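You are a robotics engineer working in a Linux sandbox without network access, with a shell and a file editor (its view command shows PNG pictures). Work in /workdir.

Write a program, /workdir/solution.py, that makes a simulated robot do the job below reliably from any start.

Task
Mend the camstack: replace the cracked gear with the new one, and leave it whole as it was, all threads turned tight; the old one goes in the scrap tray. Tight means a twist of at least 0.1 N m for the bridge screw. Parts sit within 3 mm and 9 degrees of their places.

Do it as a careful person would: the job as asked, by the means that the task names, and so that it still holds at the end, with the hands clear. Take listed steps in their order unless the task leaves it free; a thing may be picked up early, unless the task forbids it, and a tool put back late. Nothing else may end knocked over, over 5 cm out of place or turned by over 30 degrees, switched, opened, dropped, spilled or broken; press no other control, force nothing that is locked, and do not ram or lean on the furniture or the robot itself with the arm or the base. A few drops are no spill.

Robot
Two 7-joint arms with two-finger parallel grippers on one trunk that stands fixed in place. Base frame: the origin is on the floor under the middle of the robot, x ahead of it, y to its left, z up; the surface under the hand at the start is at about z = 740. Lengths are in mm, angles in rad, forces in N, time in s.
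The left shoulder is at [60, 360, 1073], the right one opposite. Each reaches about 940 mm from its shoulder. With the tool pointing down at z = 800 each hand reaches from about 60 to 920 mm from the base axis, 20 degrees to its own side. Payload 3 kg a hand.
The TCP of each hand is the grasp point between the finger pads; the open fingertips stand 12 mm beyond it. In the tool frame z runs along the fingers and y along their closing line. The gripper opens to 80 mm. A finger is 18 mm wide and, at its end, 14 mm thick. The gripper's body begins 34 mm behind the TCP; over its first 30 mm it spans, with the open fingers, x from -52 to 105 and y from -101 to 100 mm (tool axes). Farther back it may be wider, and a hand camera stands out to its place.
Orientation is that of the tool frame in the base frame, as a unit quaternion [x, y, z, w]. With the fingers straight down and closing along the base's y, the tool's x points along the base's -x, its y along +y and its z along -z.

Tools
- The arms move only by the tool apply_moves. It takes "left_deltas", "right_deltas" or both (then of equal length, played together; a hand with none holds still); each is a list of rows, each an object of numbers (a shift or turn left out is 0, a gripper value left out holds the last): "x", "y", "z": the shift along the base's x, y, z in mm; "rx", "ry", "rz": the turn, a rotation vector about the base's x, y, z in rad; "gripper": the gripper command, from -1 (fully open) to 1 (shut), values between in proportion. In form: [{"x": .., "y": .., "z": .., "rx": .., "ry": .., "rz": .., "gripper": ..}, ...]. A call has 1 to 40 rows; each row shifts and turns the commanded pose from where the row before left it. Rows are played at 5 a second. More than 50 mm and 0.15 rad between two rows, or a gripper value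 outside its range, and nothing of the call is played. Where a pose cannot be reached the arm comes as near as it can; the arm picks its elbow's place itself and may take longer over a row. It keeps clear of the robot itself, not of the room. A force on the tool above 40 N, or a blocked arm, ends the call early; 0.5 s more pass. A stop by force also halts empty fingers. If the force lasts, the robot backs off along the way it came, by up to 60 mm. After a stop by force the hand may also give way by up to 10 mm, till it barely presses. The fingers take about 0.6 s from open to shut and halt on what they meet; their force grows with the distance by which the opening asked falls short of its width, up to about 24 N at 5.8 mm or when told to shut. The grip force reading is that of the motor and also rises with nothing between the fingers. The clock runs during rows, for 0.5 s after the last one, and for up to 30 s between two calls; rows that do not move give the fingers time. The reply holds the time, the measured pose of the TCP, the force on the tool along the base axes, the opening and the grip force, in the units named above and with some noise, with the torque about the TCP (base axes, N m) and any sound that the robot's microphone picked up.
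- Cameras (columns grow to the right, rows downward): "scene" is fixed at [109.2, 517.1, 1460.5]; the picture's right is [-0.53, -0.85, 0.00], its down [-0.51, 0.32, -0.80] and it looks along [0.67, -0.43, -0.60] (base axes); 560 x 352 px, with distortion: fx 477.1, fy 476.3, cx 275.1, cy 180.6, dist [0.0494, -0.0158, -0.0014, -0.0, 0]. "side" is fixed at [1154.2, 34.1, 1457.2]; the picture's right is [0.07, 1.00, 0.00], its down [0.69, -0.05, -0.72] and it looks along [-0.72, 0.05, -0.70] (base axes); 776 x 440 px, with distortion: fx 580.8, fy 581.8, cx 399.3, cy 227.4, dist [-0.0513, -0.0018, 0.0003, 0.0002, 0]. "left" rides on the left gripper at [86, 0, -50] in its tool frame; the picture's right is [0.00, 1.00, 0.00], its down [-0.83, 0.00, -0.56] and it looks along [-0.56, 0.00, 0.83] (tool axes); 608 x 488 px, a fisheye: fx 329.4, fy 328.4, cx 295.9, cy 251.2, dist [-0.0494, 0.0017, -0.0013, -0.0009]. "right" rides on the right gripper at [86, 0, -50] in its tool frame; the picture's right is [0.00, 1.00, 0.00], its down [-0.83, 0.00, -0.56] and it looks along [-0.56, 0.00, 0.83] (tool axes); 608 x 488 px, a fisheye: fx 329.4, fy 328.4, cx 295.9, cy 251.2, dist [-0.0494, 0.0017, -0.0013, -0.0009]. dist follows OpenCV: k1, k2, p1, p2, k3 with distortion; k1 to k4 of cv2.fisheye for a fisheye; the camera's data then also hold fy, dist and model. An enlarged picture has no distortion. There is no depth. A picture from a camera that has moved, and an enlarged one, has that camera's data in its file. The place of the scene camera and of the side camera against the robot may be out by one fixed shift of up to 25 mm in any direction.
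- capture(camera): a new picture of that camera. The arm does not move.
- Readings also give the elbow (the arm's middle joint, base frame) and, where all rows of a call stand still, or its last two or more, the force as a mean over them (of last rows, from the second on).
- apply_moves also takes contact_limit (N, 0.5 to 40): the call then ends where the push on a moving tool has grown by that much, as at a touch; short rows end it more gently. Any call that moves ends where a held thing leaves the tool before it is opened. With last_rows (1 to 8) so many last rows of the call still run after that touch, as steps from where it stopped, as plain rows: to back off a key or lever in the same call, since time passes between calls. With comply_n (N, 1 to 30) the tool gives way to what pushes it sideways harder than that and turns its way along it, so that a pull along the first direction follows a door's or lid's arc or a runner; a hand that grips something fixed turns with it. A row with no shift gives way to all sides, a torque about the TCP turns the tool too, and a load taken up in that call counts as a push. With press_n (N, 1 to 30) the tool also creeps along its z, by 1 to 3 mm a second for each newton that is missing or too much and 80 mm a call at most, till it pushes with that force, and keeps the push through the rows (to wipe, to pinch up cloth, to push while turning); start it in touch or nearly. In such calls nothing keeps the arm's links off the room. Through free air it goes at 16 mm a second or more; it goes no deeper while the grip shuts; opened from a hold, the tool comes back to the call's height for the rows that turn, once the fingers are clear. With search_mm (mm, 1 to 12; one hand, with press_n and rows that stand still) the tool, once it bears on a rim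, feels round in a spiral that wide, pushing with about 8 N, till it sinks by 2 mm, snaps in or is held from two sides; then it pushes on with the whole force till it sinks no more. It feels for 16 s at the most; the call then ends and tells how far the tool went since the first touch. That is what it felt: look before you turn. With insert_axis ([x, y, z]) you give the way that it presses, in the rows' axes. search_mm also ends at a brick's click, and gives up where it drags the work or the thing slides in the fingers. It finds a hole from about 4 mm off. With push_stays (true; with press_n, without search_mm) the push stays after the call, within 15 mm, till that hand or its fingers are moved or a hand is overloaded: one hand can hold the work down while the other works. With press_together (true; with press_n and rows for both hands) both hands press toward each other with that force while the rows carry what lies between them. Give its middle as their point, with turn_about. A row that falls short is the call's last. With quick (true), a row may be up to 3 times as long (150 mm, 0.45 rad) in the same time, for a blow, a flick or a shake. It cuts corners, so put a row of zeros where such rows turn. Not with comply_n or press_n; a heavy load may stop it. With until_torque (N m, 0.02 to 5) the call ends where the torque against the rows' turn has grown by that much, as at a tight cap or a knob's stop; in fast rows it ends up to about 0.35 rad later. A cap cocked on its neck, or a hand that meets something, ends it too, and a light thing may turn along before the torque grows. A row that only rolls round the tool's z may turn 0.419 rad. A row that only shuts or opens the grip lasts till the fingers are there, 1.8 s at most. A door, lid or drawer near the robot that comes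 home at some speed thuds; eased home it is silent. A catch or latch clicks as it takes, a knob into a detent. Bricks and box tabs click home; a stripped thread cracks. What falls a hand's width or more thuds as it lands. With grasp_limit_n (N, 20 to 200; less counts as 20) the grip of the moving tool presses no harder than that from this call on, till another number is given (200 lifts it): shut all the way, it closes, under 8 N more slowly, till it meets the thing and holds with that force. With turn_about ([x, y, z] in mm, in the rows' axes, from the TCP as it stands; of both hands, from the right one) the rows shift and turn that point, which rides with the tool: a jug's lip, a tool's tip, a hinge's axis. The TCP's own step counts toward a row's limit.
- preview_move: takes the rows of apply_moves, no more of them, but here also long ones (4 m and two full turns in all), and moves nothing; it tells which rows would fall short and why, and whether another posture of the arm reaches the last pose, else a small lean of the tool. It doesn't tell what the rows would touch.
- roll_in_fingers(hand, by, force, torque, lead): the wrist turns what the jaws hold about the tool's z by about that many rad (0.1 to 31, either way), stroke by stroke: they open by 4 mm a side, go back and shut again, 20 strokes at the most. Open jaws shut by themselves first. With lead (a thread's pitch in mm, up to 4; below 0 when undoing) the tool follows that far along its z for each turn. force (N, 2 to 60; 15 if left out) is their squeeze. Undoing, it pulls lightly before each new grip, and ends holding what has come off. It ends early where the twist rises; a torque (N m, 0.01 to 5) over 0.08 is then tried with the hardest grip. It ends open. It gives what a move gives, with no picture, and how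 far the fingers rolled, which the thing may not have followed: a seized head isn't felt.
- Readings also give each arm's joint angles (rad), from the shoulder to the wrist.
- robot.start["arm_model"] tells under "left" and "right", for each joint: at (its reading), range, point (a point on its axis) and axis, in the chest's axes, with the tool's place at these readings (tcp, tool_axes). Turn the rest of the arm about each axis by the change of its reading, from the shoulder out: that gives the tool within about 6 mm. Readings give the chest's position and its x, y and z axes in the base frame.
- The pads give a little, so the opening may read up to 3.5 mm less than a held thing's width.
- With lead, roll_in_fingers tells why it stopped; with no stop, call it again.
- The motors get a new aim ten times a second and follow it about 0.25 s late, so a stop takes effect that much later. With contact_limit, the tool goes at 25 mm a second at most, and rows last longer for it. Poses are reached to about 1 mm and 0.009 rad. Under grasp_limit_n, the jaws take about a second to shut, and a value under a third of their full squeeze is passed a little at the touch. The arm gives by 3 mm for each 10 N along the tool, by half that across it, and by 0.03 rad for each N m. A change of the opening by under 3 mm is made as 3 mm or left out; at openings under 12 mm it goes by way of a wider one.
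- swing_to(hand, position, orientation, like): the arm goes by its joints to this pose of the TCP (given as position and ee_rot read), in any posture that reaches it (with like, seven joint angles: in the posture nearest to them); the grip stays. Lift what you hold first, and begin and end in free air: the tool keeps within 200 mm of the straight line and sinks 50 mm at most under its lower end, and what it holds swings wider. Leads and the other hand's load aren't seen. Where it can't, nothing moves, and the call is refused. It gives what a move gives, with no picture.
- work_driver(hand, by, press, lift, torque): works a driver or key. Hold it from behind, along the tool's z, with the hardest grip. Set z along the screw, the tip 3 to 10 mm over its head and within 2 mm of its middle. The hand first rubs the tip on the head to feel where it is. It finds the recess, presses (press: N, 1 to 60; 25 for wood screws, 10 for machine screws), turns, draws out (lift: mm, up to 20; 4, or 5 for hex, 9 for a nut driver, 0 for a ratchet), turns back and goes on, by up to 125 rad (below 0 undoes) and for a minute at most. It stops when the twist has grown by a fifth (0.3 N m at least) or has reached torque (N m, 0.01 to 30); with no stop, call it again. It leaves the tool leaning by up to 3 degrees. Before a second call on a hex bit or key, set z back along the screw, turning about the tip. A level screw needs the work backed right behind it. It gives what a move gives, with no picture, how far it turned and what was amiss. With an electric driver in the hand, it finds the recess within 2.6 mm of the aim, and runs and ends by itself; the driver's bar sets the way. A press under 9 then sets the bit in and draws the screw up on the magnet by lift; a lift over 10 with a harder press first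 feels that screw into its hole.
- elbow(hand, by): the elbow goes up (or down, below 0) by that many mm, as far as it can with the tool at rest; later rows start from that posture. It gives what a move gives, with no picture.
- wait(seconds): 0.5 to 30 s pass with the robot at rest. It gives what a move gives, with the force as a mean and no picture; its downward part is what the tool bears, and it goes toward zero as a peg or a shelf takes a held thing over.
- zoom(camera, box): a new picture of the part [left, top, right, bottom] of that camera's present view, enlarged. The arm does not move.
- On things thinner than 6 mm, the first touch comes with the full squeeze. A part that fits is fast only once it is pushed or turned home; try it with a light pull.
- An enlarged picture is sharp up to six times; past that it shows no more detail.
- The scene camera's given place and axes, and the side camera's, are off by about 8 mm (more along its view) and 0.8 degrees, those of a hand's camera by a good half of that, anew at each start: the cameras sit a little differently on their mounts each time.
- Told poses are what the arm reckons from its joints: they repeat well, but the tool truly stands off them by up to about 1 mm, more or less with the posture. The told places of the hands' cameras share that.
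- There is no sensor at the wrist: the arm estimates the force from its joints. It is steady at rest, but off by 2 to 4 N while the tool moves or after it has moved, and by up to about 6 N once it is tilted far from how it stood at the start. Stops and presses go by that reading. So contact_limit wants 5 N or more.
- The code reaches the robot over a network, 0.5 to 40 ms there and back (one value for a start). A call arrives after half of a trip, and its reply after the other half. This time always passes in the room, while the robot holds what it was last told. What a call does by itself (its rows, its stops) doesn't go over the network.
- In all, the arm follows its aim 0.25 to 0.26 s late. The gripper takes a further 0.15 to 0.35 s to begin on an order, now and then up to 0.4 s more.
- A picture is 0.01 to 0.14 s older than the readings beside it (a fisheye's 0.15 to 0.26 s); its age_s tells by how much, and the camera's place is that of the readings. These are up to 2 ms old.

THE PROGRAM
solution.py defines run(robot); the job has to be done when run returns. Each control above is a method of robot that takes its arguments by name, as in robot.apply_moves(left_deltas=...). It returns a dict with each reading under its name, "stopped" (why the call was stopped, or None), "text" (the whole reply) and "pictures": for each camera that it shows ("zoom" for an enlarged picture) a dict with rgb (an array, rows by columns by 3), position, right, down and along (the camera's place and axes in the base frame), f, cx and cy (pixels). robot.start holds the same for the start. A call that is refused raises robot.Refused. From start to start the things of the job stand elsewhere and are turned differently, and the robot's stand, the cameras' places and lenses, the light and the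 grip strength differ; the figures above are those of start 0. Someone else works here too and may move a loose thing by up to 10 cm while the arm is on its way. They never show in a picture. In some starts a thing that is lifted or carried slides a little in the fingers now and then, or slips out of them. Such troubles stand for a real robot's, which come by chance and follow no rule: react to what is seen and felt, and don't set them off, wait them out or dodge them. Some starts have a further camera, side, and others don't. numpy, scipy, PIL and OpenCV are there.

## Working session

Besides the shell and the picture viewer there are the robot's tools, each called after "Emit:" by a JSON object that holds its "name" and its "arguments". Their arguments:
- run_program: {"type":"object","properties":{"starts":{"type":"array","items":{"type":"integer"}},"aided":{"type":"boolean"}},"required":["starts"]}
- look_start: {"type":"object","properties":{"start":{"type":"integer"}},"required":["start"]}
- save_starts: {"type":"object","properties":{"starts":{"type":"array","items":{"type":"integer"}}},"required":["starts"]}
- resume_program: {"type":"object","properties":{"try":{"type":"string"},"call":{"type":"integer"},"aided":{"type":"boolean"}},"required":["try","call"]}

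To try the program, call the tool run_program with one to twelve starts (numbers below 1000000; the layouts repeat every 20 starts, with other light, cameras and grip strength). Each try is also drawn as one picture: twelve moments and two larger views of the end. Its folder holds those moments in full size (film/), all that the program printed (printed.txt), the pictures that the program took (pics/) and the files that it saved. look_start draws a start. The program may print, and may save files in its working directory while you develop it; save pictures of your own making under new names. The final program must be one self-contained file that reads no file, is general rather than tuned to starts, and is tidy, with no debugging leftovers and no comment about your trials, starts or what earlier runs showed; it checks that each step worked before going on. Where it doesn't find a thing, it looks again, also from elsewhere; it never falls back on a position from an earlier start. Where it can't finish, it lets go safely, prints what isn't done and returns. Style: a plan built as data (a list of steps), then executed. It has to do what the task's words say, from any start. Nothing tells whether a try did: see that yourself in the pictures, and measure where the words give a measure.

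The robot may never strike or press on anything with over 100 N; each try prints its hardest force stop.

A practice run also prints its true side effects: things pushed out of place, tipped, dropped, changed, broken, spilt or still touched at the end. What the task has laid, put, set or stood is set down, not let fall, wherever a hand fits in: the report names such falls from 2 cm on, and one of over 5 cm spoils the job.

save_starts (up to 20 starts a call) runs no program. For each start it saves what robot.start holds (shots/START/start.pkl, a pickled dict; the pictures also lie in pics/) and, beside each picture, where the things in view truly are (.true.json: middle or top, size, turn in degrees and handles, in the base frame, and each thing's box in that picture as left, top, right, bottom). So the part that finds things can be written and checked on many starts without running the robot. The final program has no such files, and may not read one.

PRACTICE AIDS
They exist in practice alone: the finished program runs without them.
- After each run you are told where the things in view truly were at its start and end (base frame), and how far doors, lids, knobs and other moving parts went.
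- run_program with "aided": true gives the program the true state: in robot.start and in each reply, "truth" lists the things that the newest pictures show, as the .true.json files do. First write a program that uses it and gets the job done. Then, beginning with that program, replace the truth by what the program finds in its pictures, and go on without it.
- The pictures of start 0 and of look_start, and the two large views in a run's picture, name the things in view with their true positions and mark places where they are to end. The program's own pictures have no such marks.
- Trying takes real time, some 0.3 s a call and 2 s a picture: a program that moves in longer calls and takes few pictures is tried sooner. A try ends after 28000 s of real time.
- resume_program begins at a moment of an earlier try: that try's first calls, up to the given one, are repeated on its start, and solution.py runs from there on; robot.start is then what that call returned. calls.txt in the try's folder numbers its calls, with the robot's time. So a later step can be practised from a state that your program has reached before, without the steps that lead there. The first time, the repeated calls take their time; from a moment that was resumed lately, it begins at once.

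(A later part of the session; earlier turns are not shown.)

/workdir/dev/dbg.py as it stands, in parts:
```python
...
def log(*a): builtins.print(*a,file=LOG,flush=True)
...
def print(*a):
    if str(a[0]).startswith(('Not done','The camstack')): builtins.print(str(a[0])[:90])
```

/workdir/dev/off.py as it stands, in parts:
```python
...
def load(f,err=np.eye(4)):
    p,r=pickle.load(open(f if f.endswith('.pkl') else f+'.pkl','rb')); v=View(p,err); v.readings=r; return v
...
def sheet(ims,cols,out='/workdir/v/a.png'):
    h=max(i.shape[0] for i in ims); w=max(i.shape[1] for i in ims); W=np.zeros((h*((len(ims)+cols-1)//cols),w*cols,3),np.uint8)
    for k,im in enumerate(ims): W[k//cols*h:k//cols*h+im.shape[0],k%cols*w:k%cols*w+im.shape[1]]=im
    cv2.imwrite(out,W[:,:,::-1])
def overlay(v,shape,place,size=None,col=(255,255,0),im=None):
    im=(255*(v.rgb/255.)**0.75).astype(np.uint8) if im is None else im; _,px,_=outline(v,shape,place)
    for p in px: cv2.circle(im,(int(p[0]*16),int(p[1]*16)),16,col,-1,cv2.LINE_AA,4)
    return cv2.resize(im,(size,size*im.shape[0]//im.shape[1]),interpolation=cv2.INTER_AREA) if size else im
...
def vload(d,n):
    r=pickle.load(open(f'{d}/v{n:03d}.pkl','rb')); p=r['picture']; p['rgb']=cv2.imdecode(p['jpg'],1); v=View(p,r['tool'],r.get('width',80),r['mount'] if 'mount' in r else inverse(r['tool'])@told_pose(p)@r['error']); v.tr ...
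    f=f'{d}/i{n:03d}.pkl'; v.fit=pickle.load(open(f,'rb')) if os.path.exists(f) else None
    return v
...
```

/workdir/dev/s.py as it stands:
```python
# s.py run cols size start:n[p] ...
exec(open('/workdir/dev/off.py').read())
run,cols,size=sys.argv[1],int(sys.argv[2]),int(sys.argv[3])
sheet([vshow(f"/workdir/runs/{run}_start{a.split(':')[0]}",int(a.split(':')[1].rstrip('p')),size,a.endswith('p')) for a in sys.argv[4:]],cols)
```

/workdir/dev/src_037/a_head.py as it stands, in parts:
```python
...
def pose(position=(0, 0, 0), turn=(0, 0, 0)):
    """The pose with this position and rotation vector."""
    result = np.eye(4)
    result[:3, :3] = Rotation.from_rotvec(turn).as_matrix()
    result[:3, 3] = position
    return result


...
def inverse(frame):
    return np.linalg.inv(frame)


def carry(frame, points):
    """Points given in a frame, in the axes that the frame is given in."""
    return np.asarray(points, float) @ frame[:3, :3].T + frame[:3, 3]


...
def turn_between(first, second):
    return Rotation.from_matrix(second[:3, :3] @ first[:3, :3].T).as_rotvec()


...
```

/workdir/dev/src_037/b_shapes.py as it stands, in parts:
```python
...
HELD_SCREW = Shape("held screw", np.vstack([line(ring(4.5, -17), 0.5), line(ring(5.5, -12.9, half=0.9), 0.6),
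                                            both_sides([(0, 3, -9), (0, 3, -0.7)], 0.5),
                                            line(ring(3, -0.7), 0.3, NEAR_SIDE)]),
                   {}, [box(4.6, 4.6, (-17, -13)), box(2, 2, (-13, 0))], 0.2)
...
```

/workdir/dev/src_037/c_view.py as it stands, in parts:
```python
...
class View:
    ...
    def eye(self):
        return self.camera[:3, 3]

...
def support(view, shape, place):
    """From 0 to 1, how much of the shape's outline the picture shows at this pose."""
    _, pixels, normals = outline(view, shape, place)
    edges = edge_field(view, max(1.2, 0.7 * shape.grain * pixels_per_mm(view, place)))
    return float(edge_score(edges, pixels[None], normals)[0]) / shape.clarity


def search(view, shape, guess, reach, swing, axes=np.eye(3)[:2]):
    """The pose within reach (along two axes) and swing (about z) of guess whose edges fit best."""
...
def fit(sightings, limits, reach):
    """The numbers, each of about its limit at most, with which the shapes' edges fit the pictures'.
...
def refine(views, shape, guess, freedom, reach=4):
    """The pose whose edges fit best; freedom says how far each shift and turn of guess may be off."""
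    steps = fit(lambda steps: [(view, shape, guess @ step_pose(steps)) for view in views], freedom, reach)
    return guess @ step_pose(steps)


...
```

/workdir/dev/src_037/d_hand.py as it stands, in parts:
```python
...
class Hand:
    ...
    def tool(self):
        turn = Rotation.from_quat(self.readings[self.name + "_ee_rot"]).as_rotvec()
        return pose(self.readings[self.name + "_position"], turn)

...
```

```bash
cd /workdir && grep -A32 'step 21' runs/037_start83/log.txt | cut -c1-420; for s in 73 75; do grep -B12 -A14 '!! FAILED' runs/037_start$s/log.txt | cut -c1-420; echo; done; python3 dev/s.py 037 4 420 83:89 83:90p 83:91 83:92p 83:93 83:102p 83:120 83:121p
```

```text
== step 21 put in the left screw t 915.1 call 387
   pick left left screw (690.8 370.2 765.4 y-45.1 l0.0)
      #388 l mv (690.8 370.2 866.9 y-45.1 l0.0) err [0.  1.1 0.8] 0.2 w 28.6 F [2.1, 0.9, -1.2] q [-0.   0.5  0.   1.9  0.   0.7 -0.8] 
      #389 l mv (690.8 370.2 855.4 y-45.1 l0.0) err [-0.3 -0.8 -0.4] 0.3 w 28.6 F [0.6, 1.1, 0.0] q [-0.   0.5  0.   1.9  0.   0.7 -0.8] 
    v088 l inspect left screw 1.31 OK (691.7 370.0 741.9 y-51.7) moved [ 0.9 -0.2  0. ] [ 0.   0.  -6.6] 
      #391 l mv (691.7 370.0 810.4 y-51.7 l0.0) err [-0.2  0.2  0.3] 0.4 w 19.6 F [2.0, 1.1, 0.6] q [-0.   0.6  0.   1.9 -0.   0.6 -0.9] 
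      #392 l mv (691.7 370.0 765.4 y-51.7 l0.0) err [ 0.6 -0.3 -0.5] 0.3 w 19.6 F [-0.4, 0.6, 0.3] q [-0.   0.7 -0.   1.9 -0.   0.6 -0.9] 
   picked w 9.5
      #394 l mv (692.3 369.7 790.0 y-52.0 l0.3) err [-0.1  0.2  0.2] 0.0 w 9.5 F [0.5, 0.4, 0.0] q [-0.   0.7  0.   1.9 -0.   0.6 -0.9] 
      #395 l mv (692.2 369.9 877.5 y-52.0 l0.3) err [-0.4 -0.4  0.2] 0.3 w 9.5 F [1.1, 0.3, -0.6] q [-0.   0.5  0.   1.9 -0.   0.7 -0.9] 
      #396 l mv (680.7 67.9 877.5 y-70.2 l0.0) err [ 0.4  0.4 -0. ] 0.1 w 9.5 F [0.6, 0.4, -0.1] q [ 0.3  0.6  0.2  1.6 -0.1  0.9 -0.7] 
      #397 l mv (680.7 67.9 873.5 y-70.2 l0.0) err [ 0.1 -0.   0.4] 0.1 w 9.5 F [1.2, 0.9, 0.0] q [ 0.3  0.7  0.2  1.6 -0.1  0.8 -0.7] 
    v089 l inspect held screw 0.84 OK (679.9 67.8 850.8 y109.7) moved [-0.3 -0.5  0. ] [-0.9  3.6 -0. ]  in tool [ 0.2 -0.8 23.1]
      #399 l mv (681.0 68.4 867.5 y-70.2 l0.0) err [-0.4 -0.4 -0.6] 0.1 w 9.5 F [0.7, 1.2, -0.7] q [ 0.3  0.7  0.2  1.6 -0.1  0.8 -0.7] 
      #400 l mv (680.6 68.0 844.9 y-70.3 l0.0) err [0.7 0.3 8.1] 0.0 w 9.5 F [1.3, 1.2, 0.3] q [ 0.3  0.7  0.1  1.6 -0.1  0.8 -0.7] touch
      #401 l mv (681.3 68.3 861.0 y-70.3 l0.0) err [-0.5  0.1 -0.2] 0.0 w 9.5 F [1.1, 1.0, -2.1] q [ 0.3  0.7  0.2  1.6 -0.1  0.8 -0.7] 
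    feel -0.5
    v090 l inspect held screw 0.77 OK g1/2(0.52) (679.8 68.9 838.2 y109.8) moved [-0.2  0.6 -0. ] [-1.   3.6  0.1]  in tool [ 0.8 -0.8 22.6]
    v091 l inspect bridge 0.79 OK (680.4 50.2 822.4 y0.2) moved [0.1 0.1 0. ] [ 0.   0.  -0.1] 
      #404 l mv (681.3 101.8 863.0 y-67.6 l0.0) err [ 0.   0.3 -0.2] 0.2 w 9.5 F [0.6, 1.0, 0.6] q [ 0.3  0.6  0.1  1.7 -0.1  0.8 -0.7] 
      #405 l mv (681.3 102.1 840.8 y-67.4 l0.1) err [ 0.2 -0.5  1.7] 0.1 w 9.5 F [0.3, -0.1, 3.8] q [ 0.3  0.7  0.1  1.7 -0.1  0.8 -0.7] 
      #406 l mv (681.5 101.6 874.8 y-67.5 l0.0) err [-0.3  0.2 -1.5] 0.0 w 9.5 F [0.5, 0.6, -0.1] q [ 0.3  0.6  0.1  1.7 -0.1  0.8 -0.7] 
!! FAILED put in the left screw : the left screw does not go into the bridge t 942.5
      #407 l mv (681.2 101.8 877.2 y-67.5 l0.0) err [-0.2  0.   0.2] 0.1 w 9.5 F [0.7, 0.8, -0.3] q [ 0.3  0.6  0.1  1.7 -0.1  0.8 -0.7] 
      #408 l mv (681.3 67.9 877.2 y-70.2 l0.0) err [-0.4 -0.3  0.1] 0.4 w 9.5 F [0.3, 1.6, 0.0] q [ 0.3  0.6  0.2  1.7 -0.1  0.8 -0.7] 
      #409 l mv (681.3 67.9 873.0 y-70.2 l0.0) err [ 0.7 -0.1 -0.4] 0.2 w 9.5 F [0.3, 1.0, 0.7] q [ 0.3  0.7  0.2  1.6 -0.1  0.8 -0.7] 
    v092 l inspect held screw 0.38 NO g3/11(0.23) (681.9 60.4 850.1 y109.7) moved [ 0.8 -7.9  0.1] [-1.1  5.9 -0. ]  in tool [-7.  -2.7 22.5]
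!! FAILED put in the left screw : the tip of the left screw could not be made out t 945.2
      #411 l mv (681.3 67.9 873.0 y-70.2 l0.0) err [ 0.1  1.  -0.3] 0.2 w 9.5 F [0.2, 0.3, 0.4] q [ 0.3  0.7  0.2  1.6 -0.1  0.8 -0.7] 
    v093 l inspect held screw 0.38 NO g7/11(0.26) (681.4 60.8 850.6 y110.0) moved [ 0.9 -8.6  0.6] [-4.8 10.   0.1]  in tool [-7.7 -2.8 22. ]
!! FAILED put in the left screw : the tip of the left screw could not be made out t 948.3
      #413 l mv (681.3 67.9 873.0 y-70.2 l0.0) err [-0.1 -0.7 -0.3] 0.3 w 9.5 F [0.3, 0.1, -0.1] q [ 0.3  0.7  0.2  1.6 -0.1  0.9 -0.7] 
    v094 l inspect held screw 0.34 NO g3/11(0.23) (680.9 59.7 850.2 y109.7) moved [ 0.8 -7.9  0.1] [-1.1  6.  -0. ]  in tool [-6.9 -2.7 22.5]
    v085 l inspect held screw 0.85 OK (731.4 31.0 851.0 y108.6) moved [ 0.8 -0.8 -0. ] [-0.4  0.8  0. ]  in tool [-1.   0.1 22.7]
      #419 l mv (729.9 33.0 867.4 y-71.1 l0.0) err [-0.5  0.5  0.3] 0.3 w 9.8 F [0.4, 0.1, 1.0] q [ 0.3  0.9  0.2  1.3 -0.2  1.  -0.7] 
      #420 l mv (729.4 33.5 845.7 y-70.9 l0.3) err [ 1.  -0.6  7.3] 0.0 w 9.8 F [-0.3, -0.3, 0.7] q [ 0.3  0.9  0.2  1.3 -0.2  1.  -0.7] touch
      #421 l mv (730.4 32.9 861.0 y-70.9 l0.3) err [-0.7  0.5 -0.5] 0.0 w 9.8 F [1.0, -0.3, 0.0] q [ 0.3  0.9  0.2  1.3 -0.2  1.  -0.7] 
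    feel -0.4
    v086 l inspect held screw 0.77 OK (730.0 32.7 838.2 y109.1) moved [0.  0.2 0. ] [-1.3  0.3  0. ]  in tool [-0.9  0.1 22.3]
    v087 l inspect bridge 0.78 OK (730.8 51.1 822.7 y1.6) moved [0.4 0.8 0. ] [0.  0.  1.9] 
      #424 l mv (730.5 -0.2 863.0 y-73.3 l0.0) err [-0.1  0.2  0.3] 0.5 w 9.8 F [0.0, 0.1, 0.7] q [ 0.3  0.9  0.2  1.2 -0.2  1.  -0.7] 
      #425 l mv (730.4 0.0 841.3 y-73.2 l0.5) err [ 0.2 -0.1 11.4] 0.2 w 9.8 F [0.3, 0.2, 1.3] q [ 0.3  1.   0.2  1.2 -0.2  1.  -0.7] touch
  #426 apply_moves {'press_n': 8, 'search_mm': 3} t 1103.4 (729.5 -0.7 843.5 y-73.2 l0.2) w 9.8 | stopped in row 10 (left hand): it sank and bears again, or is held from two sides; the commanded pose is now the measured one | ['the left tool went since the first touch: [0.0, -0.1, -0.4]']
      #427 l mv (729.5 -0.7 841.3 y-73.2 l0.2) err [0.  0.1 2.2] 0.0 w 9.8 F [0.0, 0.1, 0.7] q [ 0.3  1.   0.2  1.2 -0.2  1.  -0.7] touch
      #428 l mv (729.5 -0.6 875.3 y-73.2 l0.2) err [ 0.5  0.  -0.2] 0.0 w 9.8 F [0.3, 0.8, 0.2] q [ 0.3  0.9  0.2  1.2 -0.2  1.1 -0.7] 
!! FAILED put in the right screw : the right screw does not go into the bridge t 1106.3
      #429 l mv (730.0 -0.6 877.3 y-73.2 l0.2) err [ 0.4  0.1 -0.1] 0.2 w 9.8 F [1.3, 0.5, -0.2] q [ 0.3  0.9  0.2  1.2 -0.2  1.1 -0.7] 
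      #430 l mv (730.9 33.6 877.3 y-71.0 l0.0) err [ 0.2 -0.3  0.1] 0.1 w 9.8 F [0.3, 0.7, 0.5] q [ 0.3  0.9  0.2  1.3 -0.2  1.  -0.7] 
      #431 l mv (730.9 33.6 873.0 y-71.0 l0.0) err [-0.2 -0.3  0.1] 0.1 w 9.8 F [1.4, 1.1, 0.8] q [ 0.3  0.9  0.2  1.3 -0.2  1.  -0.7] 
    v088 l inspect held screw 0.82 OK (731.8 30.9 850.8 y109.0) moved [ 0.7 -1.6  0. ] [-0.1 -0.   0. ]  in tool [-2.5  0.3 22.3]
      #433 l mv (730.2 35.2 867.0 y-71.0 l0.0) err [0.4 0.2 0. ] 0.1 w 9.8 F [0.4, 0.5, 0.4] q [ 0.3  0.9  0.2  1.3 -0.2  1.  -0.7] 
      #434 l mv (730.6 35.4 845.0 y-71.0 l0.1) err [-0.3 -0.3  7.2] 0.0 w 9.8 F [1.1, 1.1, 0.6] q [ 0.3  0.9  0.2  1.3 -0.2  1.  -0.7] touch
      #435 l mv (730.3 35.1 860.2 y-71.0 l0.1) err [-0.3  0.1 -0.2] 0.0 w 9.8 F [0.4, 1.1, -0.7] q [ 0.3  0.9  0.2  1.3 -0.2  1.  -0.7] 
    feel -0.8
    v089 l inspect held screw 0.75 OK (730.9 33.4 838.5 y109.0) moved [-0.1  0.4  0. ] [-1.3 -0.6  0. ]  in tool [-2.1  0.3 21.5]
    v090 l inspect bridge 0.76 OK (729.9 50.9 822.7 y0.8) moved [-0.8 -0.2  0. ] [ 0.   0.  -0.8] 
      #438 l mv (728.9 0.8 862.2 y-73.3 l0.0) err [ 0.2 -0.1 -0.4] 0.1 w 9.8 F [1.5, 0.1, 0.4] q [ 0.3  0.9  0.2  1.2 -0.2  1.  -0.7] 
      #439 l mv (729.1 0.7 839.8 y-73.4 l0.1) err [0.4 0.1 3.3] 0.1 w 9.8 F [1.5, 0.4, 5.5] q [ 0.3  1.   0.2  1.2 -0.2  1.  -0.7] 
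      #441 l mv (729.6 1.0 933.1 y-73.3 l0.1) err [-0.8 -0.3 -3.5] 0.0 w 16.8 F [-0.1, 0.0, -1.3] q [ 0.3  0.8  0.3  1.2 -0.2  1.1 -0.7] 
      #442 l mv (729.5 -1.2 861.0 y-73.3 l0.0) err [ 0.4  0.6 -0.1] 0.3 w 0.0 F [1.1, -0.1, 1.0] q [ 0.3  0.9  0.2  1.2 -0.2  1.  -0.7] 

      #417 l mv (730.0 80.8 878.8 y-67.7 l0.0) err [ 0.3 -0.1  0.8] 0.4 w 9.4 F [0.0, 0.8, -0.4] q [ 0.2  0.8  0.2  1.4 -0.2  1.  -0.7] 
      #418 l mv (730.0 80.8 874.8 y-67.7 l0.0) err [-0.3 -0.1 -0.3] 0.4 w 9.4 F [-1.2, -0.9, -1.5] q [ 0.2  0.8  0.2  1.4 -0.2  0.9 -0.7] 
    v085 l inspect held screw 0.81 OK (730.4 79.9 850.8 y112.4) moved [ 0.3 -0.5  0. ] [ 0.5 -0.2  0. ]  in tool [-1.   0.2 23.7]
      #420 l mv (729.6 81.3 868.8 y-67.7 l0.0) err [-0.2  0.  -0.4] 0.4 w 9.4 F [0.2, 0.5, 0.3] q [ 0.2  0.8  0.2  1.4 -0.2  0.9 -0.7] 
      #421 l mv (729.4 81.3 846.4 y-67.6 l0.3) err [ 0.3 -0.5  8.1] 0.0 w 9.4 F [-1.1, -0.3, 1.0] q [ 0.2  0.8  0.2  1.4 -0.2  0.9 -0.7] touch
      #422 l mv (729.7 80.8 862.5 y-67.6 l0.3) err [ 0.   0.1 -0.8] 0.0 w 9.4 F [0.7, 0.6, 0.3] q [ 0.2  0.8  0.2  1.4 -0.2  0.9 -0.7] 
    feel -0.31
    v086 l inspect held screw 0.77 OK (730.1 80.5 838.3 y112.4) moved [-0.1  0.3  0. ] [ 0.2 -0.4 -0. ]  in tool [-0.7  0.2 23.4]
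    v087 l inspect bridge 0.80 OK (730.6 98.8 823.1 y0.7) moved [0.3 0.2 0. ] [0.  0.  0.8] 
      #425 l mv (730.3 47.4 864.5 y-70.0 l0.0) err [-0.6  0.3  0.9] 0.3 w 9.4 F [-0.1, -0.2, -0.6] q [ 0.3  0.8  0.2  1.4 -0.2  1.  -0.7] 
      #426 l mv (729.7 47.7 843.4 y-70.3 l0.1) err [ 0.2 -0.3  2.4] 0.2 w 9.4 F [-1.6, 0.3, 0.8] q [ 0.3  0.9  0.2  1.3 -0.2  0.9 -0.7] touch
      #427 l mv (729.9 47.4 877.4 y-70.3 l0.3) err [0.8 0.4 0.4] 0.2 w 9.4 F [-1.2, 0.8, 0.2] q [ 0.3  0.8  0.2  1.3 -0.2  1.  -0.7] 
!! FAILED put in the right screw : the right screw does not go into the bridge t 1078.8
      #428 l mv (730.7 47.8 878.6 y-70.3 l0.1) err [-0.3 -0.1  0.3] 0.0 w 9.4 F [-1.3, 0.0, -0.1] q [ 0.3  0.8  0.2  1.3 -0.2  1.  -0.7] 
      #429 l mv (730.3 81.2 878.6 y-67.6 l0.0) err [-0.2  0.3 -0.5] 0.1 w 9.4 F [0.5, -1.6, -0.4] q [ 0.2  0.8  0.2  1.4 -0.2  0.9 -0.7] 
      #430 l mv (730.3 81.2 874.5 y-67.6 l0.0) err [-0.3  0.   0.4] 0.2 w 9.4 F [0.5, -1.4, 1.0] q [ 0.2  0.8  0.2  1.4 -0.2  0.9 -0.7] 
    v088 l inspect held screw 0.82 OK (730.5 80.6 851.5 y112.2) moved [-0.1 -0.1  0. ] [-0.1 -0.3  0. ]  in tool [-0.7  0.1 23.4]
      #432 l mv (730.4 81.3 868.5 y-67.6 l0.0) err [-0.1 -0.5  0. ] 0.3 w 9.4 F [0.3, -0.8, -1.0] q [ 0.2  0.8  0.2  1.4 -0.2  0.9 -0.7] 
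      #433 l mv (730.3 80.8 846.5 y-67.3 l0.1) err [ 0.5 -0.2  7.9] 0.0 w 9.4 F [-1.1, 0.3, 0.5] q [ 0.2  0.8  0.2  1.4 -0.2  0.9 -0.7] touch
      #434 l mv (730.8 80.6 862.4 y-67.3 l0.1) err [-0.2  0.   0. ] 0.6 w 9.4 F [-0.5, -1.1, -0.7] q [ 0.2  0.8  0.2  1.4 -0.2  0.9 -0.7] 
    feel -0.09
    v089 l inspect held screw 0.79 OK (730.8 80.2 839.1 y112.7) moved [-0.1  0.1  0. ] [ 0.  -0.1 -0. ]  in tool [-0.6  0.1 23.3]
    v090 l inspect bridge 0.81 OK (730.6 98.7 823.1 y0.6) moved [ 0.  -0.1  0. ] [ 0.   0.  -0.1] 
      #437 l mv (730.4 47.3 864.4 y-70.0 l0.0) err [ 0.4  0.6 -0.8] 0.4 w 9.4 F [0.9, 0.5, -0.7] q [ 0.3  0.8  0.2  1.3 -0.2  1.  -0.7] 
      #438 l mv (730.8 47.9 841.6 y-69.8 l0.3) err [-0.9 -0.1  4.4] 0.2 w 9.4 F [-2.1, 0.3, 0.7] q [ 0.3  0.9  0.2  1.3 -0.2  0.9 -0.7] touch
      #440 l mv (730.5 48.2 935.9 y-69.6 l0.3) err [-0.8 -0.7  0.3] 0.0 w 16.6 F [0.9, 0.4, -0.7] q [ 0.3  0.8  0.3  1.3 -0.2  1.1 -0.7] 
      #441 l mv (730.1 47.0 861.4 y-70.1 l0.0) err [1.  0.6 0.3] 0.3 w 0.0 F [0.6, 0.1, 0.0] q [ 0.3  0.9  0.2  1.3 -0.2  1.  -0.7] 
```

View /workdir/v/a.png

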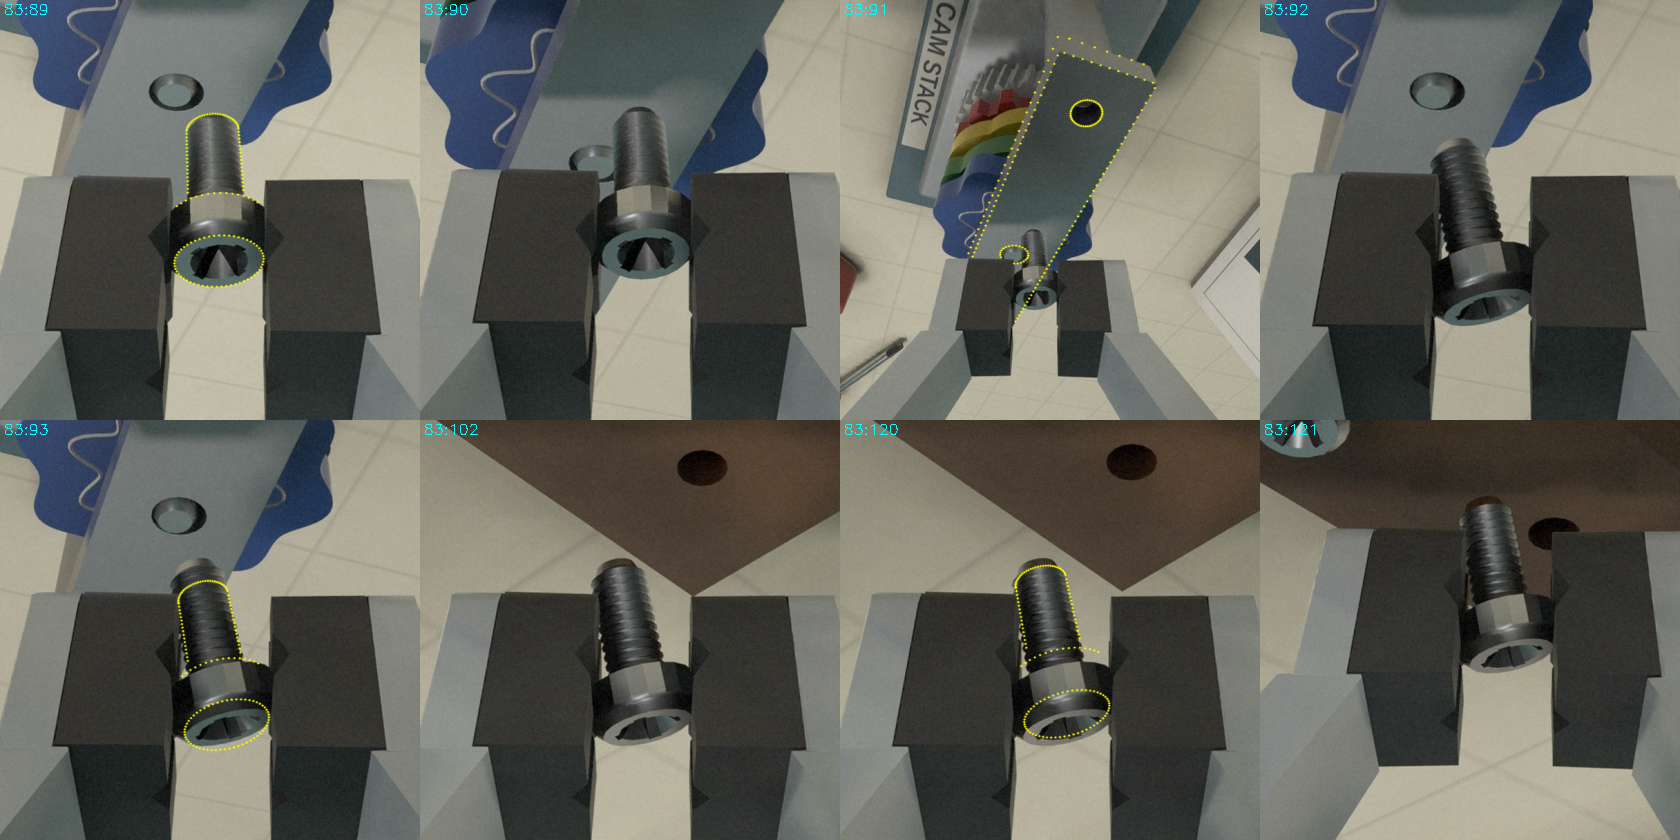

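```bash
cd /workdir && cat > /tmp/ac.py <<'E'
import re,glob,numpy as np
np.set_printoptions(precision=2,suppress=True,linewidth=200)
pat=re.compile(r'#(\d+) (\w) mv \((\S+) (\S+) (\S+) y(\S+) l(\S+)\) err \[(.*?)\] (\S+) w (\S+) F (\[.*?\]) q \[.*?\] ?(.*)')
rows=[];seqs=[]
for f in sorted(glob.glob('/workdir/runs/03[67]_*/log.txt')):
    cur=[];last=None
    for l in open(f):
        m=pat.search(l)
        if not m: continue
        n=int(m[1]); e=np.array(m[8].split(),float); ok=not m[12].strip() and abs(e).max()<2.5
        if ok and last is not None and n==last[0]+1 and m[2]==last[1]: cur.append(e)
        else:
            if len(cur)>1: seqs.append(np.array(cur))
            cur=[e] if ok else []
        last=(n,m[2]) if ok else None
for lag in (0,1,2,3):
    A=np.vstack([np.c_[s[lag:],s[:len(s)-lag]] for s in seqs if len(s)>lag]); print(lag,len(A),A[:,:3].mean(0),A[:,:3].std(0),[round(np.corrcoef(A[:,i],A[:,i+3])[0,1],2) for i in range(3)])
# insertions
for f in sorted(glob.glob('/workdir/runs/03[67]_*/log.txt')):
    L=open(f).read().split('\n'); out=[]
    for i,l in enumerate(L):
        if 'inspect held screw' in l and i+4<len(L) and ('inspect bridge' in L[i+1] or 'inspect screw block' in L[i+1]) and 'OK' in L[i+1]:
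            a,b=pat.search(L[i+2]),pat.search(L[i+3])
            if a and b:
                ea,eb=np.array(a[8].split(),float),np.array(b[8].split(),float)
                z=float(a[5])+ea[2]-10-(8 if 'bridge' in L[i+1] else 8.5)
                out.append('%s %.1f %+.1f%s'%('B' if 'bridge' in L[i+1] else 'k',np.hypot(*(ea+eb)[:2]),float(b[5])+eb[2]-z,' S' if 'search_mm' in L[i+4] else ''))
    print(f[-15:-8],' | '.join(out))
E
python3 /tmp/ac.py
```

```text
0 6155 [ 0.   -0.01  0.01] [0.43 0.44 0.48] [np.float64(1.0), np.float64(1.0), np.float64(1.0)]
1 3640 [ 0.01 -0.02  0.05] [0.43 0.45 0.49] [np.float64(-0.37), np.float64(-0.37), np.float64(-0.39)]
2 1125 [ 0.   -0.02  0.01] [0.42 0.45 0.45] [np.float64(-0.04), np.float64(0.03), np.float64(0.01)]
3 269 [ 0.05 -0.1   0.02] [0.42 0.45 0.44] [np.float64(0.11), np.float64(-0.12), np.float64(0.13)]
start60 k 0.2 -0.1 | k 0.8 -0.3
start61 k 0.9 -0.6 | k 1.0 -0.1 | B 0.6 -0.8 | B 0.7 +0.2
start62 k 0.9 +0.9 | k 0.8 +0.1 | B 0.3 -0.8 | B 0.7 -0.7
start63 k 0.2 +0.8 | k 0.9 +0.1 | B 0.8 -0.5 | B 1.1 -0.3
start64 k 0.9 +0.1 | k 0.2 +0.4 | B 0.6 -0.1 | B 1.2 -0.3
start65 k 0.0 -0.5 | k 0.8 +0.1 | B 0.4 -0.5 | B 0.7 -0.5
start66 k 0.5 -0.3 | k 0.7 +0.8 | B 0.6 -0.3 | B 0.1 +0.1
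start67 k 1.2 +0.7 | k 0.4 +0.2 | B 1.4 +0.2 | B 1.6 +0.9
start68 k 0.9 +0.9 | k 0.1 +0.0 | B 0.6 -0.5 | B 0.6 +0.2
start69 k 0.5 +0.1 | k 0.8 -0.2 | B 0.6 +0.3 | B 0.6 +0.1
start70 k 1.0 -0.1 | k 0.7 +0.4 | B 0.1 -0.3 | B 0.9 +0.6
start71 k 0.8 -0.1 | k 0.8 +1.0 | k 0.7 -0.3
start72 k 0.8 -0.3 | k 0.5 +0.2 | B 1.6 -0.3 | B 0.6 +0.1
start73 k 0.7 +0.3 | k 0.7 +0.4 | B 0.3 -0.5 | B 0.1 +7.4 S | B 0.6 -0.7
start74 k 0.1 +1.2 | k 0.4 +0.2 | B 0.6 -0.4 | B 0.4 -0.3
start75 k 0.3 +0.5 | k 1.0 +0.0 | B 0.5 -0.6 | B 0.4 -1.6 | B 0.7 +0.4
start76 k 0.4 +0.5 | k 0.8 +0.3 | B 0.1 +0.1 | B 0.3 -0.8
start77 k 0.8 +0.8 | k 0.8 -0.1 | B 1.0 -0.9 | B 0.7 -1.1
start78 k 0.8 -0.2 | k 0.8 +0.2 | B 0.8 +0.4 | B 0.9 +0.4
start79 k 0.6 +0.6 | k 0.6 +0.5 | B 0.1 +0.0 | B 0.5 +0.1
start80 k 0.2 +0.3 | k 0.2 +0.5 | B 0.6 -1.0 | B 0.7 +0.1
start81 k 0.4 +0.7 | k 0.4 +0.8 | B 0.5 -0.5 | B 0.4 +0.4
start82 k 0.2 -0.1 | k 1.0 +0.0 | B 1.2 -1.5 | B 1.2 +0.5
start83 k 0.9 -0.1 | k 1.2 +0.2 | B 0.3 -2.3
```

```bash
cd /workdir && cat > /tmp/t1.py <<'E'
exec(open('/workdir/dev/off.py').read())
ims=[]
for d,n in (('037_start83',89),('037_start83',90),('037_start83',92),('036_start71',82),('037_start75',86)):
    v=vload('/workdir/runs/'+d,n); p0=v.fit['place']; tool=v.tool
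    print(d,n,'fit',(inverse(tool)@p0)[:3,3],np.degrees(turn_between(np.eye(4),inverse(tool)@p0)),round(support(v,HELD_SCREW,p0),2))
    res=[]
    for ty in range(-25,36,5):
      for tx in (-15,-7,0,7,15):
        g=tool@pose((inverse(tool)@v.fit['guess'])[:3,3],np.radians([tx,ty,0]))
        p=refine([v],HELD_SCREW,search(v,HELD_SCREW,g,8,0,tool[:3,:2].T),(2,2,0,.1,.1,0)); l=inverse(tool)@p
        res.append((support(v,HELD_SCREW,p),tx,ty,l,p))
    res.sort(key=lambda r:-r[0])
    for r in res[:4]: print('   %.2f'%r[0],r[1],r[2],r[3][:3,3],np.degrees(turn_between(np.eye(4),r[3])),'head',carry(r[3],(0,0,-15)))
    for p in (p0,res[0][4]):
        im=overlay(v,HELD_SCREW,p); h=im.shape[0]; ims.append(cv2.resize(im[h//6:h*5//6,h//4:h*3//4],(360,480),interpolation=cv2.INTER_CUBIC))
sheet(ims[::2]+ims[1::2],5)
E
timeout 500 python3 /tmp/t1.py
```

```text
037_start83 89 fit [ 0.19 -0.84 23.1 ] [3.7  0.42 0.  ] 0.84
   0.85 7 5 [-0.15 -0.83 23.32] [ 3.64  0.4  -0.13] head [-0.25  0.12  8.35]
   0.84 0 -5 [ 0.03 -0.83 23.2 ] [3.65 0.38 0.16] head [-0.07  0.13  8.23]
   0.84 7 0 [ 0.05 -0.84 23.19] [3.71 0.39 0.02] head [-0.06  0.13  8.22]
   0.84 0 0 [ 0.19 -0.83 23.1 ] [3.68 0.41 0.  ] head [0.08 0.13 8.13]
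037_start83 90 fit [ 0.79 -0.79 22.64] [ 3.71  0.3  -0.15] 0.77
   0.78 0 5 [ 0.65 -0.79 22.73] [ 3.69  0.3  -0.16] head [0.58 0.17 7.77]
   0.77 7 0 [ 0.76 -0.8  22.65] [3.73 0.28 0.02] head [0.69 0.18 7.69]
   0.76 0 0 [ 0.83 -0.8  22.6 ] [ 3.76  0.25 -0.  ] head [0.77 0.18 7.63]
   0.75 7 -5 [ 0.18 -0.8  22.72] [ 3.68 -1.04  0.1 ] head [0.45 0.17 7.76]
037_start83 92 fit [-6.95 -2.71 22.5 ] [5.95 0.96 0.04] 0.38
   0.56 15 10 [-6.78 -3.09 22.84] [12.54 10.03  0.22] head [-9.37  0.15  8.43]
   0.46 15 5 [-6.85 -3.11 22.74] [13.34  6.66  0.29] head [-8.59  0.34  8.24]
   0.45 7 15 [-6.34 -2.94 22.71] [ 9.1  13.65 -0.36] head [-9.86 -0.58  8.32]
   0.44 7 5 [-6.87 -2.72 22.65] [ 6.42  4.39 -0.01] head [-8.01 -1.05  7.79]
036_start71 82 fit [ 0.64 -1.99 22.38] [ 5.6  -1.52 -0.06] 0.44
   0.71 15 0 [ 0.45 -3.28 22.57] [13.16  2.29  0.3 ] head [-0.15  0.14  7.97]
   0.68 15 5 [ 0.42 -3.45 22.68] [13.56  2.81 -0.22] head [-0.3   0.07  8.11]
   0.68 7 5 [ 0.83 -2.48 22.44] [10.48  2.3  -0.32] head [0.24 0.25 7.7 ]
   0.60 15 10 [ 1.42 -4.11 22.58] [15.22  6.01 -0.55] head [-0.11 -0.17  8.19]
037_start75 86 fit [-0.66  0.24 23.39] [-0.45  0.08  0.  ] 0.76
   0.76 0 5 [-0.76  0.26 23.55] [-0.53  0.37  0.02] head [-0.86  0.12  8.55]
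   0.76 0 0 [-0.65  0.24 23.39] [-0.49  0.11 -0.  ] head [-0.68  0.11  8.4 ]
   0.64 0 -5 [-1.44  0.26 23.42] [-0.5  -1.84 -0.02] head [-0.96  0.13  8.43]
   0.60 0 10 [ 1.72  0.09 23.49] [-0.03  7.47  0.  ] head [-0.22  0.09  8.61]
```

View /workdir/v/a.png

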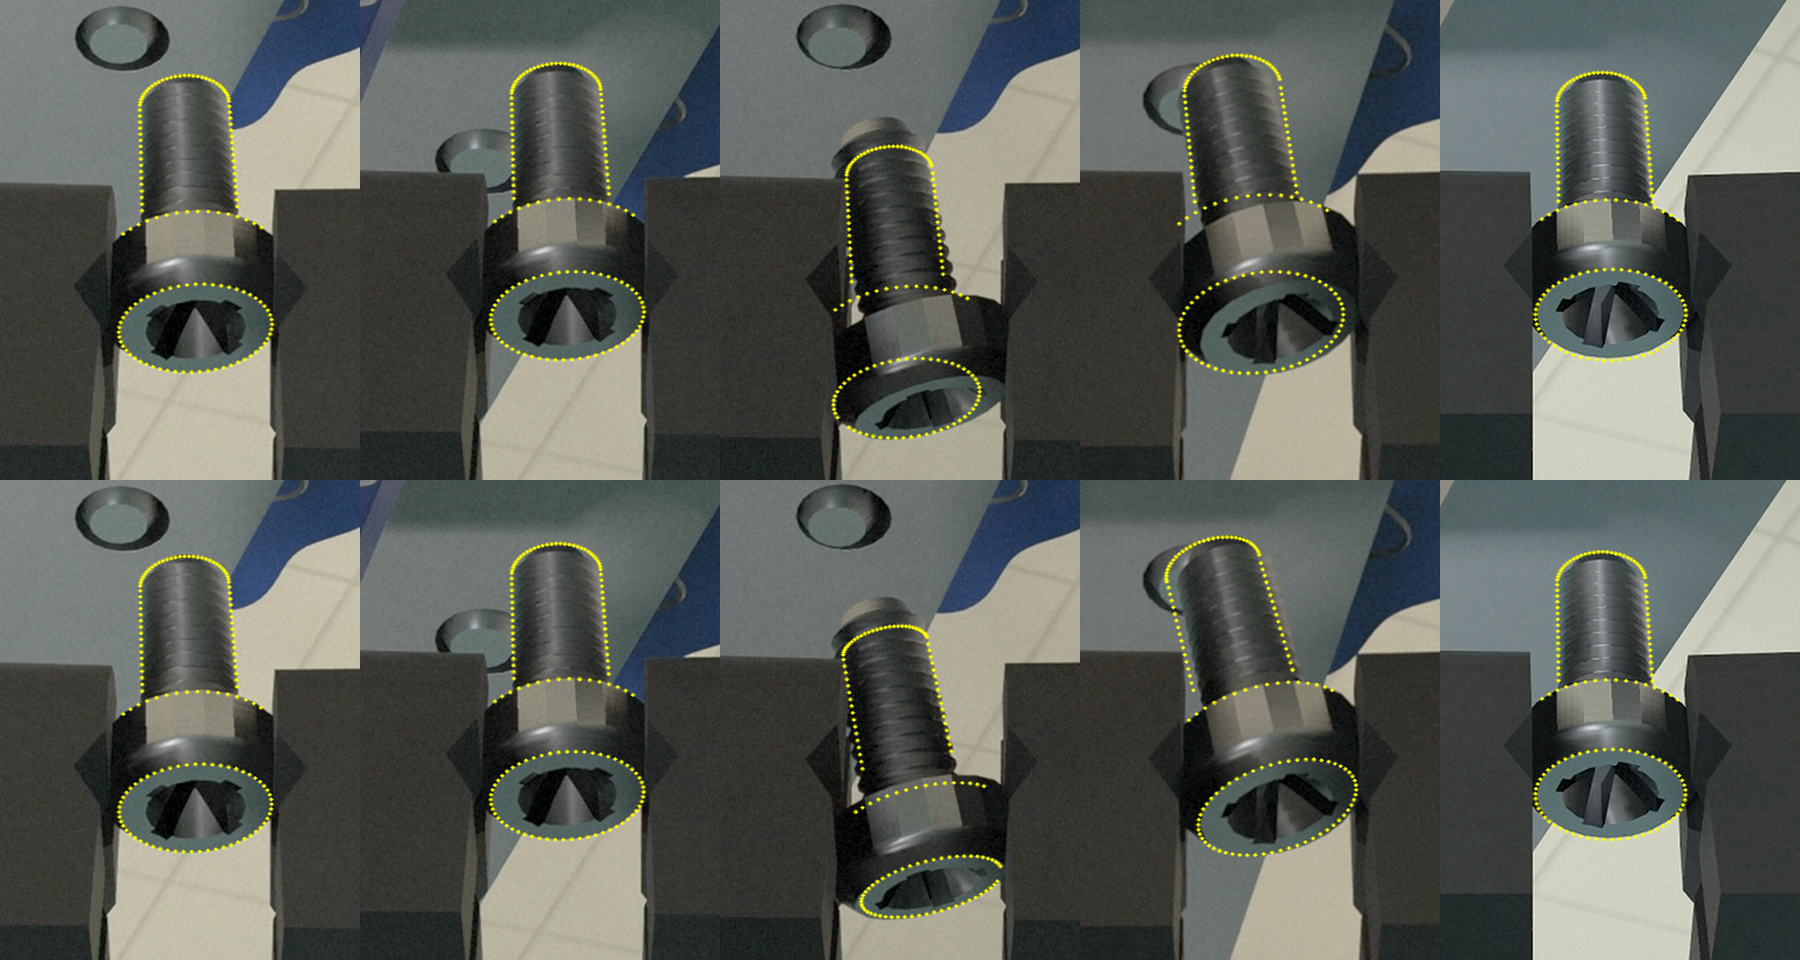

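```bash
cd /workdir && cat > /tmp/t2.py <<'E'
import pickle,glob,re,numpy as np
from scipy.spatial.transform import Rotation
for d in sorted(glob.glob('/workdir/runs/03[67]_*')):
    out=[]
    for l in open(d+'/log.txt'):
        if l.startswith('== step') and 'screw' in l and ('put in' in l or 'take out' in l): out.append('|')
        m=re.search(r'v(\d+) l inspect held screw (\S+) (OK|NO)',l)
        if m:
            v=pickle.load(open(f'{d}/v{m[1]}.pkl','rb')); i=pickle.load(open(f'{d}/i{m[1]}.pkl','rb'))
            L=np.linalg.inv(v['tool'])@i['place']; r=np.degrees(Rotation.from_matrix(L[:3,:3]).as_rotvec())
            out.append('%+.1f,%+.1f'%(r[0],r[1])+('' if m[3]=='OK' else '!'))
    print(d[-2:],' '.join(out[:16]))
E
python3 /tmp/t2.py; grep -h -A1 'inspect held screw' runs/03[67]_*/log.txt >/dev/null; for d in runs/03[67]_*; do grep -A4 'inspect held screw' $d/log.txt | grep feel | awk '{printf "%s ",$2}'; echo -n ' | '; done
```

```text
60 | -0.2,-3.0 -0.1,-2.0 | +0.4,-2.3 +0.4,-1.4
61 | -0.9,-0.7 -0.4,-1.4 | -0.3,-1.3 -0.2,-1.5 | +0.4,-0.1 +0.3,-0.5 | -0.4,-1.1 -0.3,+2.2
62 | -0.3,-1.9 -0.2,-2.0 | -0.3,-3.3 -0.1,-2.0 | +1.3,+0.3 +1.1,+0.6 | +0.6,-0.0 +0.5,+0.1
63 | -0.4,-2.8 -0.2,+0.1 | -0.2,-1.2 +0.1,+1.5 | +1.8,+0.7 +1.8,-0.1 | +0.1,+0.4 +0.2,+0.2
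64 | -0.1,-0.3 -0.0,-1.7 | +0.0,-1.2 +0.1,-2.1 | -0.7,+0.3 -0.7,+0.1 | +0.3,+0.4 +0.2,+0.0
65 | -0.2,-2.3 -0.1,+0.2 | +0.5,-2.5 +0.4,+0.2 | -0.4,+0.4 -0.5,+0.6 | -0.5,-0.0 -0.5,+0.0
66 | +0.0,-0.8 +0.2,-0.1 | +0.6,-1.6 +0.7,+0.2 | +0.3,+0.4 +0.3,-0.2 | +0.3,+0.5 +0.6,+1.3
67 | +0.1,-2.4 +0.2,-1.6 | -0.4,-1.3 -0.3,-1.4 | +0.2,+0.4 +0.4,+0.2 | +1.9,+0.1 +2.2,+1.2
68 | -0.5,-2.1 -0.4,-2.4 | -0.9,-1.3 -0.7,-0.5 | +0.1,+0.5 -0.1,+0.6 | +0.8,+0.4 +0.5,+0.4
69 | -0.6,-1.3 -0.2,+0.5 | -0.1,-2.8 +0.2,+0.8 | +0.3,+0.6 +0.0,+0.1 | -0.1,+0.4 -0.2,+0.2
70 | +0.1,-2.4 +0.2,+0.7 | -0.3,-2.7 -0.1,-1.6 | +1.7,+0.6 +1.5,+0.6 | +0.4,+0.1 +0.3,-0.2
71 | -0.2,-3.6 -0.1,-2.1 | +0.1,-1.1 +0.4,+0.3 | +2.4,+0.4 +5.6,-1.5! +5.2,-0.6! +5.7,-1.9 +5.6,+1.4 +5.9,+1.4 +5.4,-0.1! +5.7,-1.1 +4.4,+0.0!
72 | +0.1,-2.8 +0.3,+0.6 | +0.0,-2.6 +0.2,+0.6 | +3.4,+0.6 +3.3,+0.4 | -1.9,+0.6 -2.0,+0.2
73 | -0.1,-2.3 +0.2,-1.1 | -0.1,-2.9 +0.1,-1.3 | -1.5,-0.3 -1.6,-0.6 | +0.8,-0.1 +0.7,-1.1 -0.0,-0.1 -0.1,-1.4
74 | +0.2,-1.1 +0.3,-1.8 | -0.4,-1.8 -0.1,-1.8 | -0.5,+0.3 -0.6,+0.1 | -0.4,+0.2 -0.5,-0.2
75 | -0.1,-0.4 -0.1,-0.2 | -0.5,-0.8 -0.3,+0.1 | +0.5,+0.4 +0.4,-0.1 | -0.4,+0.4 -0.4,+0.1 -0.2,-0.2 -0.1,-0.0
76 | -0.0,-4.6 +0.3,+1.0 | -0.7,+1.4 -0.3,+0.5 | -1.3,+0.2 -1.0,+0.4 | +0.2,+0.9 +0.2,+0.9
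77 | +0.0,-2.0 +0.2,+0.2 | +0.4,-2.4 +0.4,-1.9 | +2.9,-0.1 +2.7,-0.2 | +1.0,-0.3 +1.1,-0.5
78 | +0.1,-2.8 +0.3,+0.9 | -0.7,-2.4 -0.1,+1.0 | -0.7,+0.8 -0.7,+0.7 | +0.5,+1.0 +0.4,+0.9
79 | -0.5,-3.3 -0.3,-2.0 | -0.4,-2.8 -0.1,+0.6 | +0.2,+0.5 +0.0,+0.2 | +0.7,+0.9 +0.4,+0.6
80 | -0.4,-1.0 +0.0,-2.2 | +0.1,-0.4 +0.4,-1.8 | -1.3,+0.3 -1.4,+0.1 | +1.6,+0.5 +1.4,+0.6
81 | -0.3,-1.3 -0.2,-2.2 | +0.1,-2.4 +0.2,-1.9 | -0.8,-0.0 -0.8,-0.6 | +1.0,+0.3 +0.8,+0.1
82 | +0.3,+0.1 +0.3,-2.0 | -0.3,-0.6 -0.1,+0.2 | +4.8,+0.0 +4.8,-0.3 | +1.5,-1.7 +1.6,+0.1
83 | -0.7,+0.2 -0.5,+0.4 | -0.5,+0.5 -0.4,-1.5 | +3.7,+0.4 +3.7,+0.3 +6.0,+1.0! +11.1,-1.1! +6.0,+1.0! +11.1,-0.9! +6.0,+0.6! +11.2,-1.0! +10.8,-1.2!
1.2 1.1  | 0.74 0.9 -0.6 2.1  | -0.3 1.4 -0.11 -0.3  | 1.0 0.32 -1.1 -0.4  | 0.07 0.7 -0.4 -0.3  | 0.5 1.2 -0.31 -0.2  | 0.07 -0.6 -0.8 -1.8  | 1.0 -0.0 -0.8 -0.3  | 1.1 0.4 -0.3 -0.4  | 0.7 1.35 -0.6 -0.6  | 1.1 1.1 -0.3 -0.3  | 1.75 0.8 -1.0 0.01 0.37 0.37 0.23  | 1.18 0.98 -0.5 -0.41  | 1.5 2.0 -0.4 -0.4 -0.8  | 0.5 -0.4 -0.51 -0.4  | 0.1 0.11 -0.5 -0.31 -0.09  | 2.9 1.0 -0.4 -0.5  | 0.7 0.6 -0.2 -0.2  | 1.0 -0.1 -0.5 -0.5  | 1.4 1.46 -0.4 -0.3  | 0.34 0.47 -0.3 -0.3  | 0.6 0.7 -0.8 0.0  | -0.1 0.28 -0.5 -0.5  | 0.3 0.1 -0.5 -3.6  | 
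```

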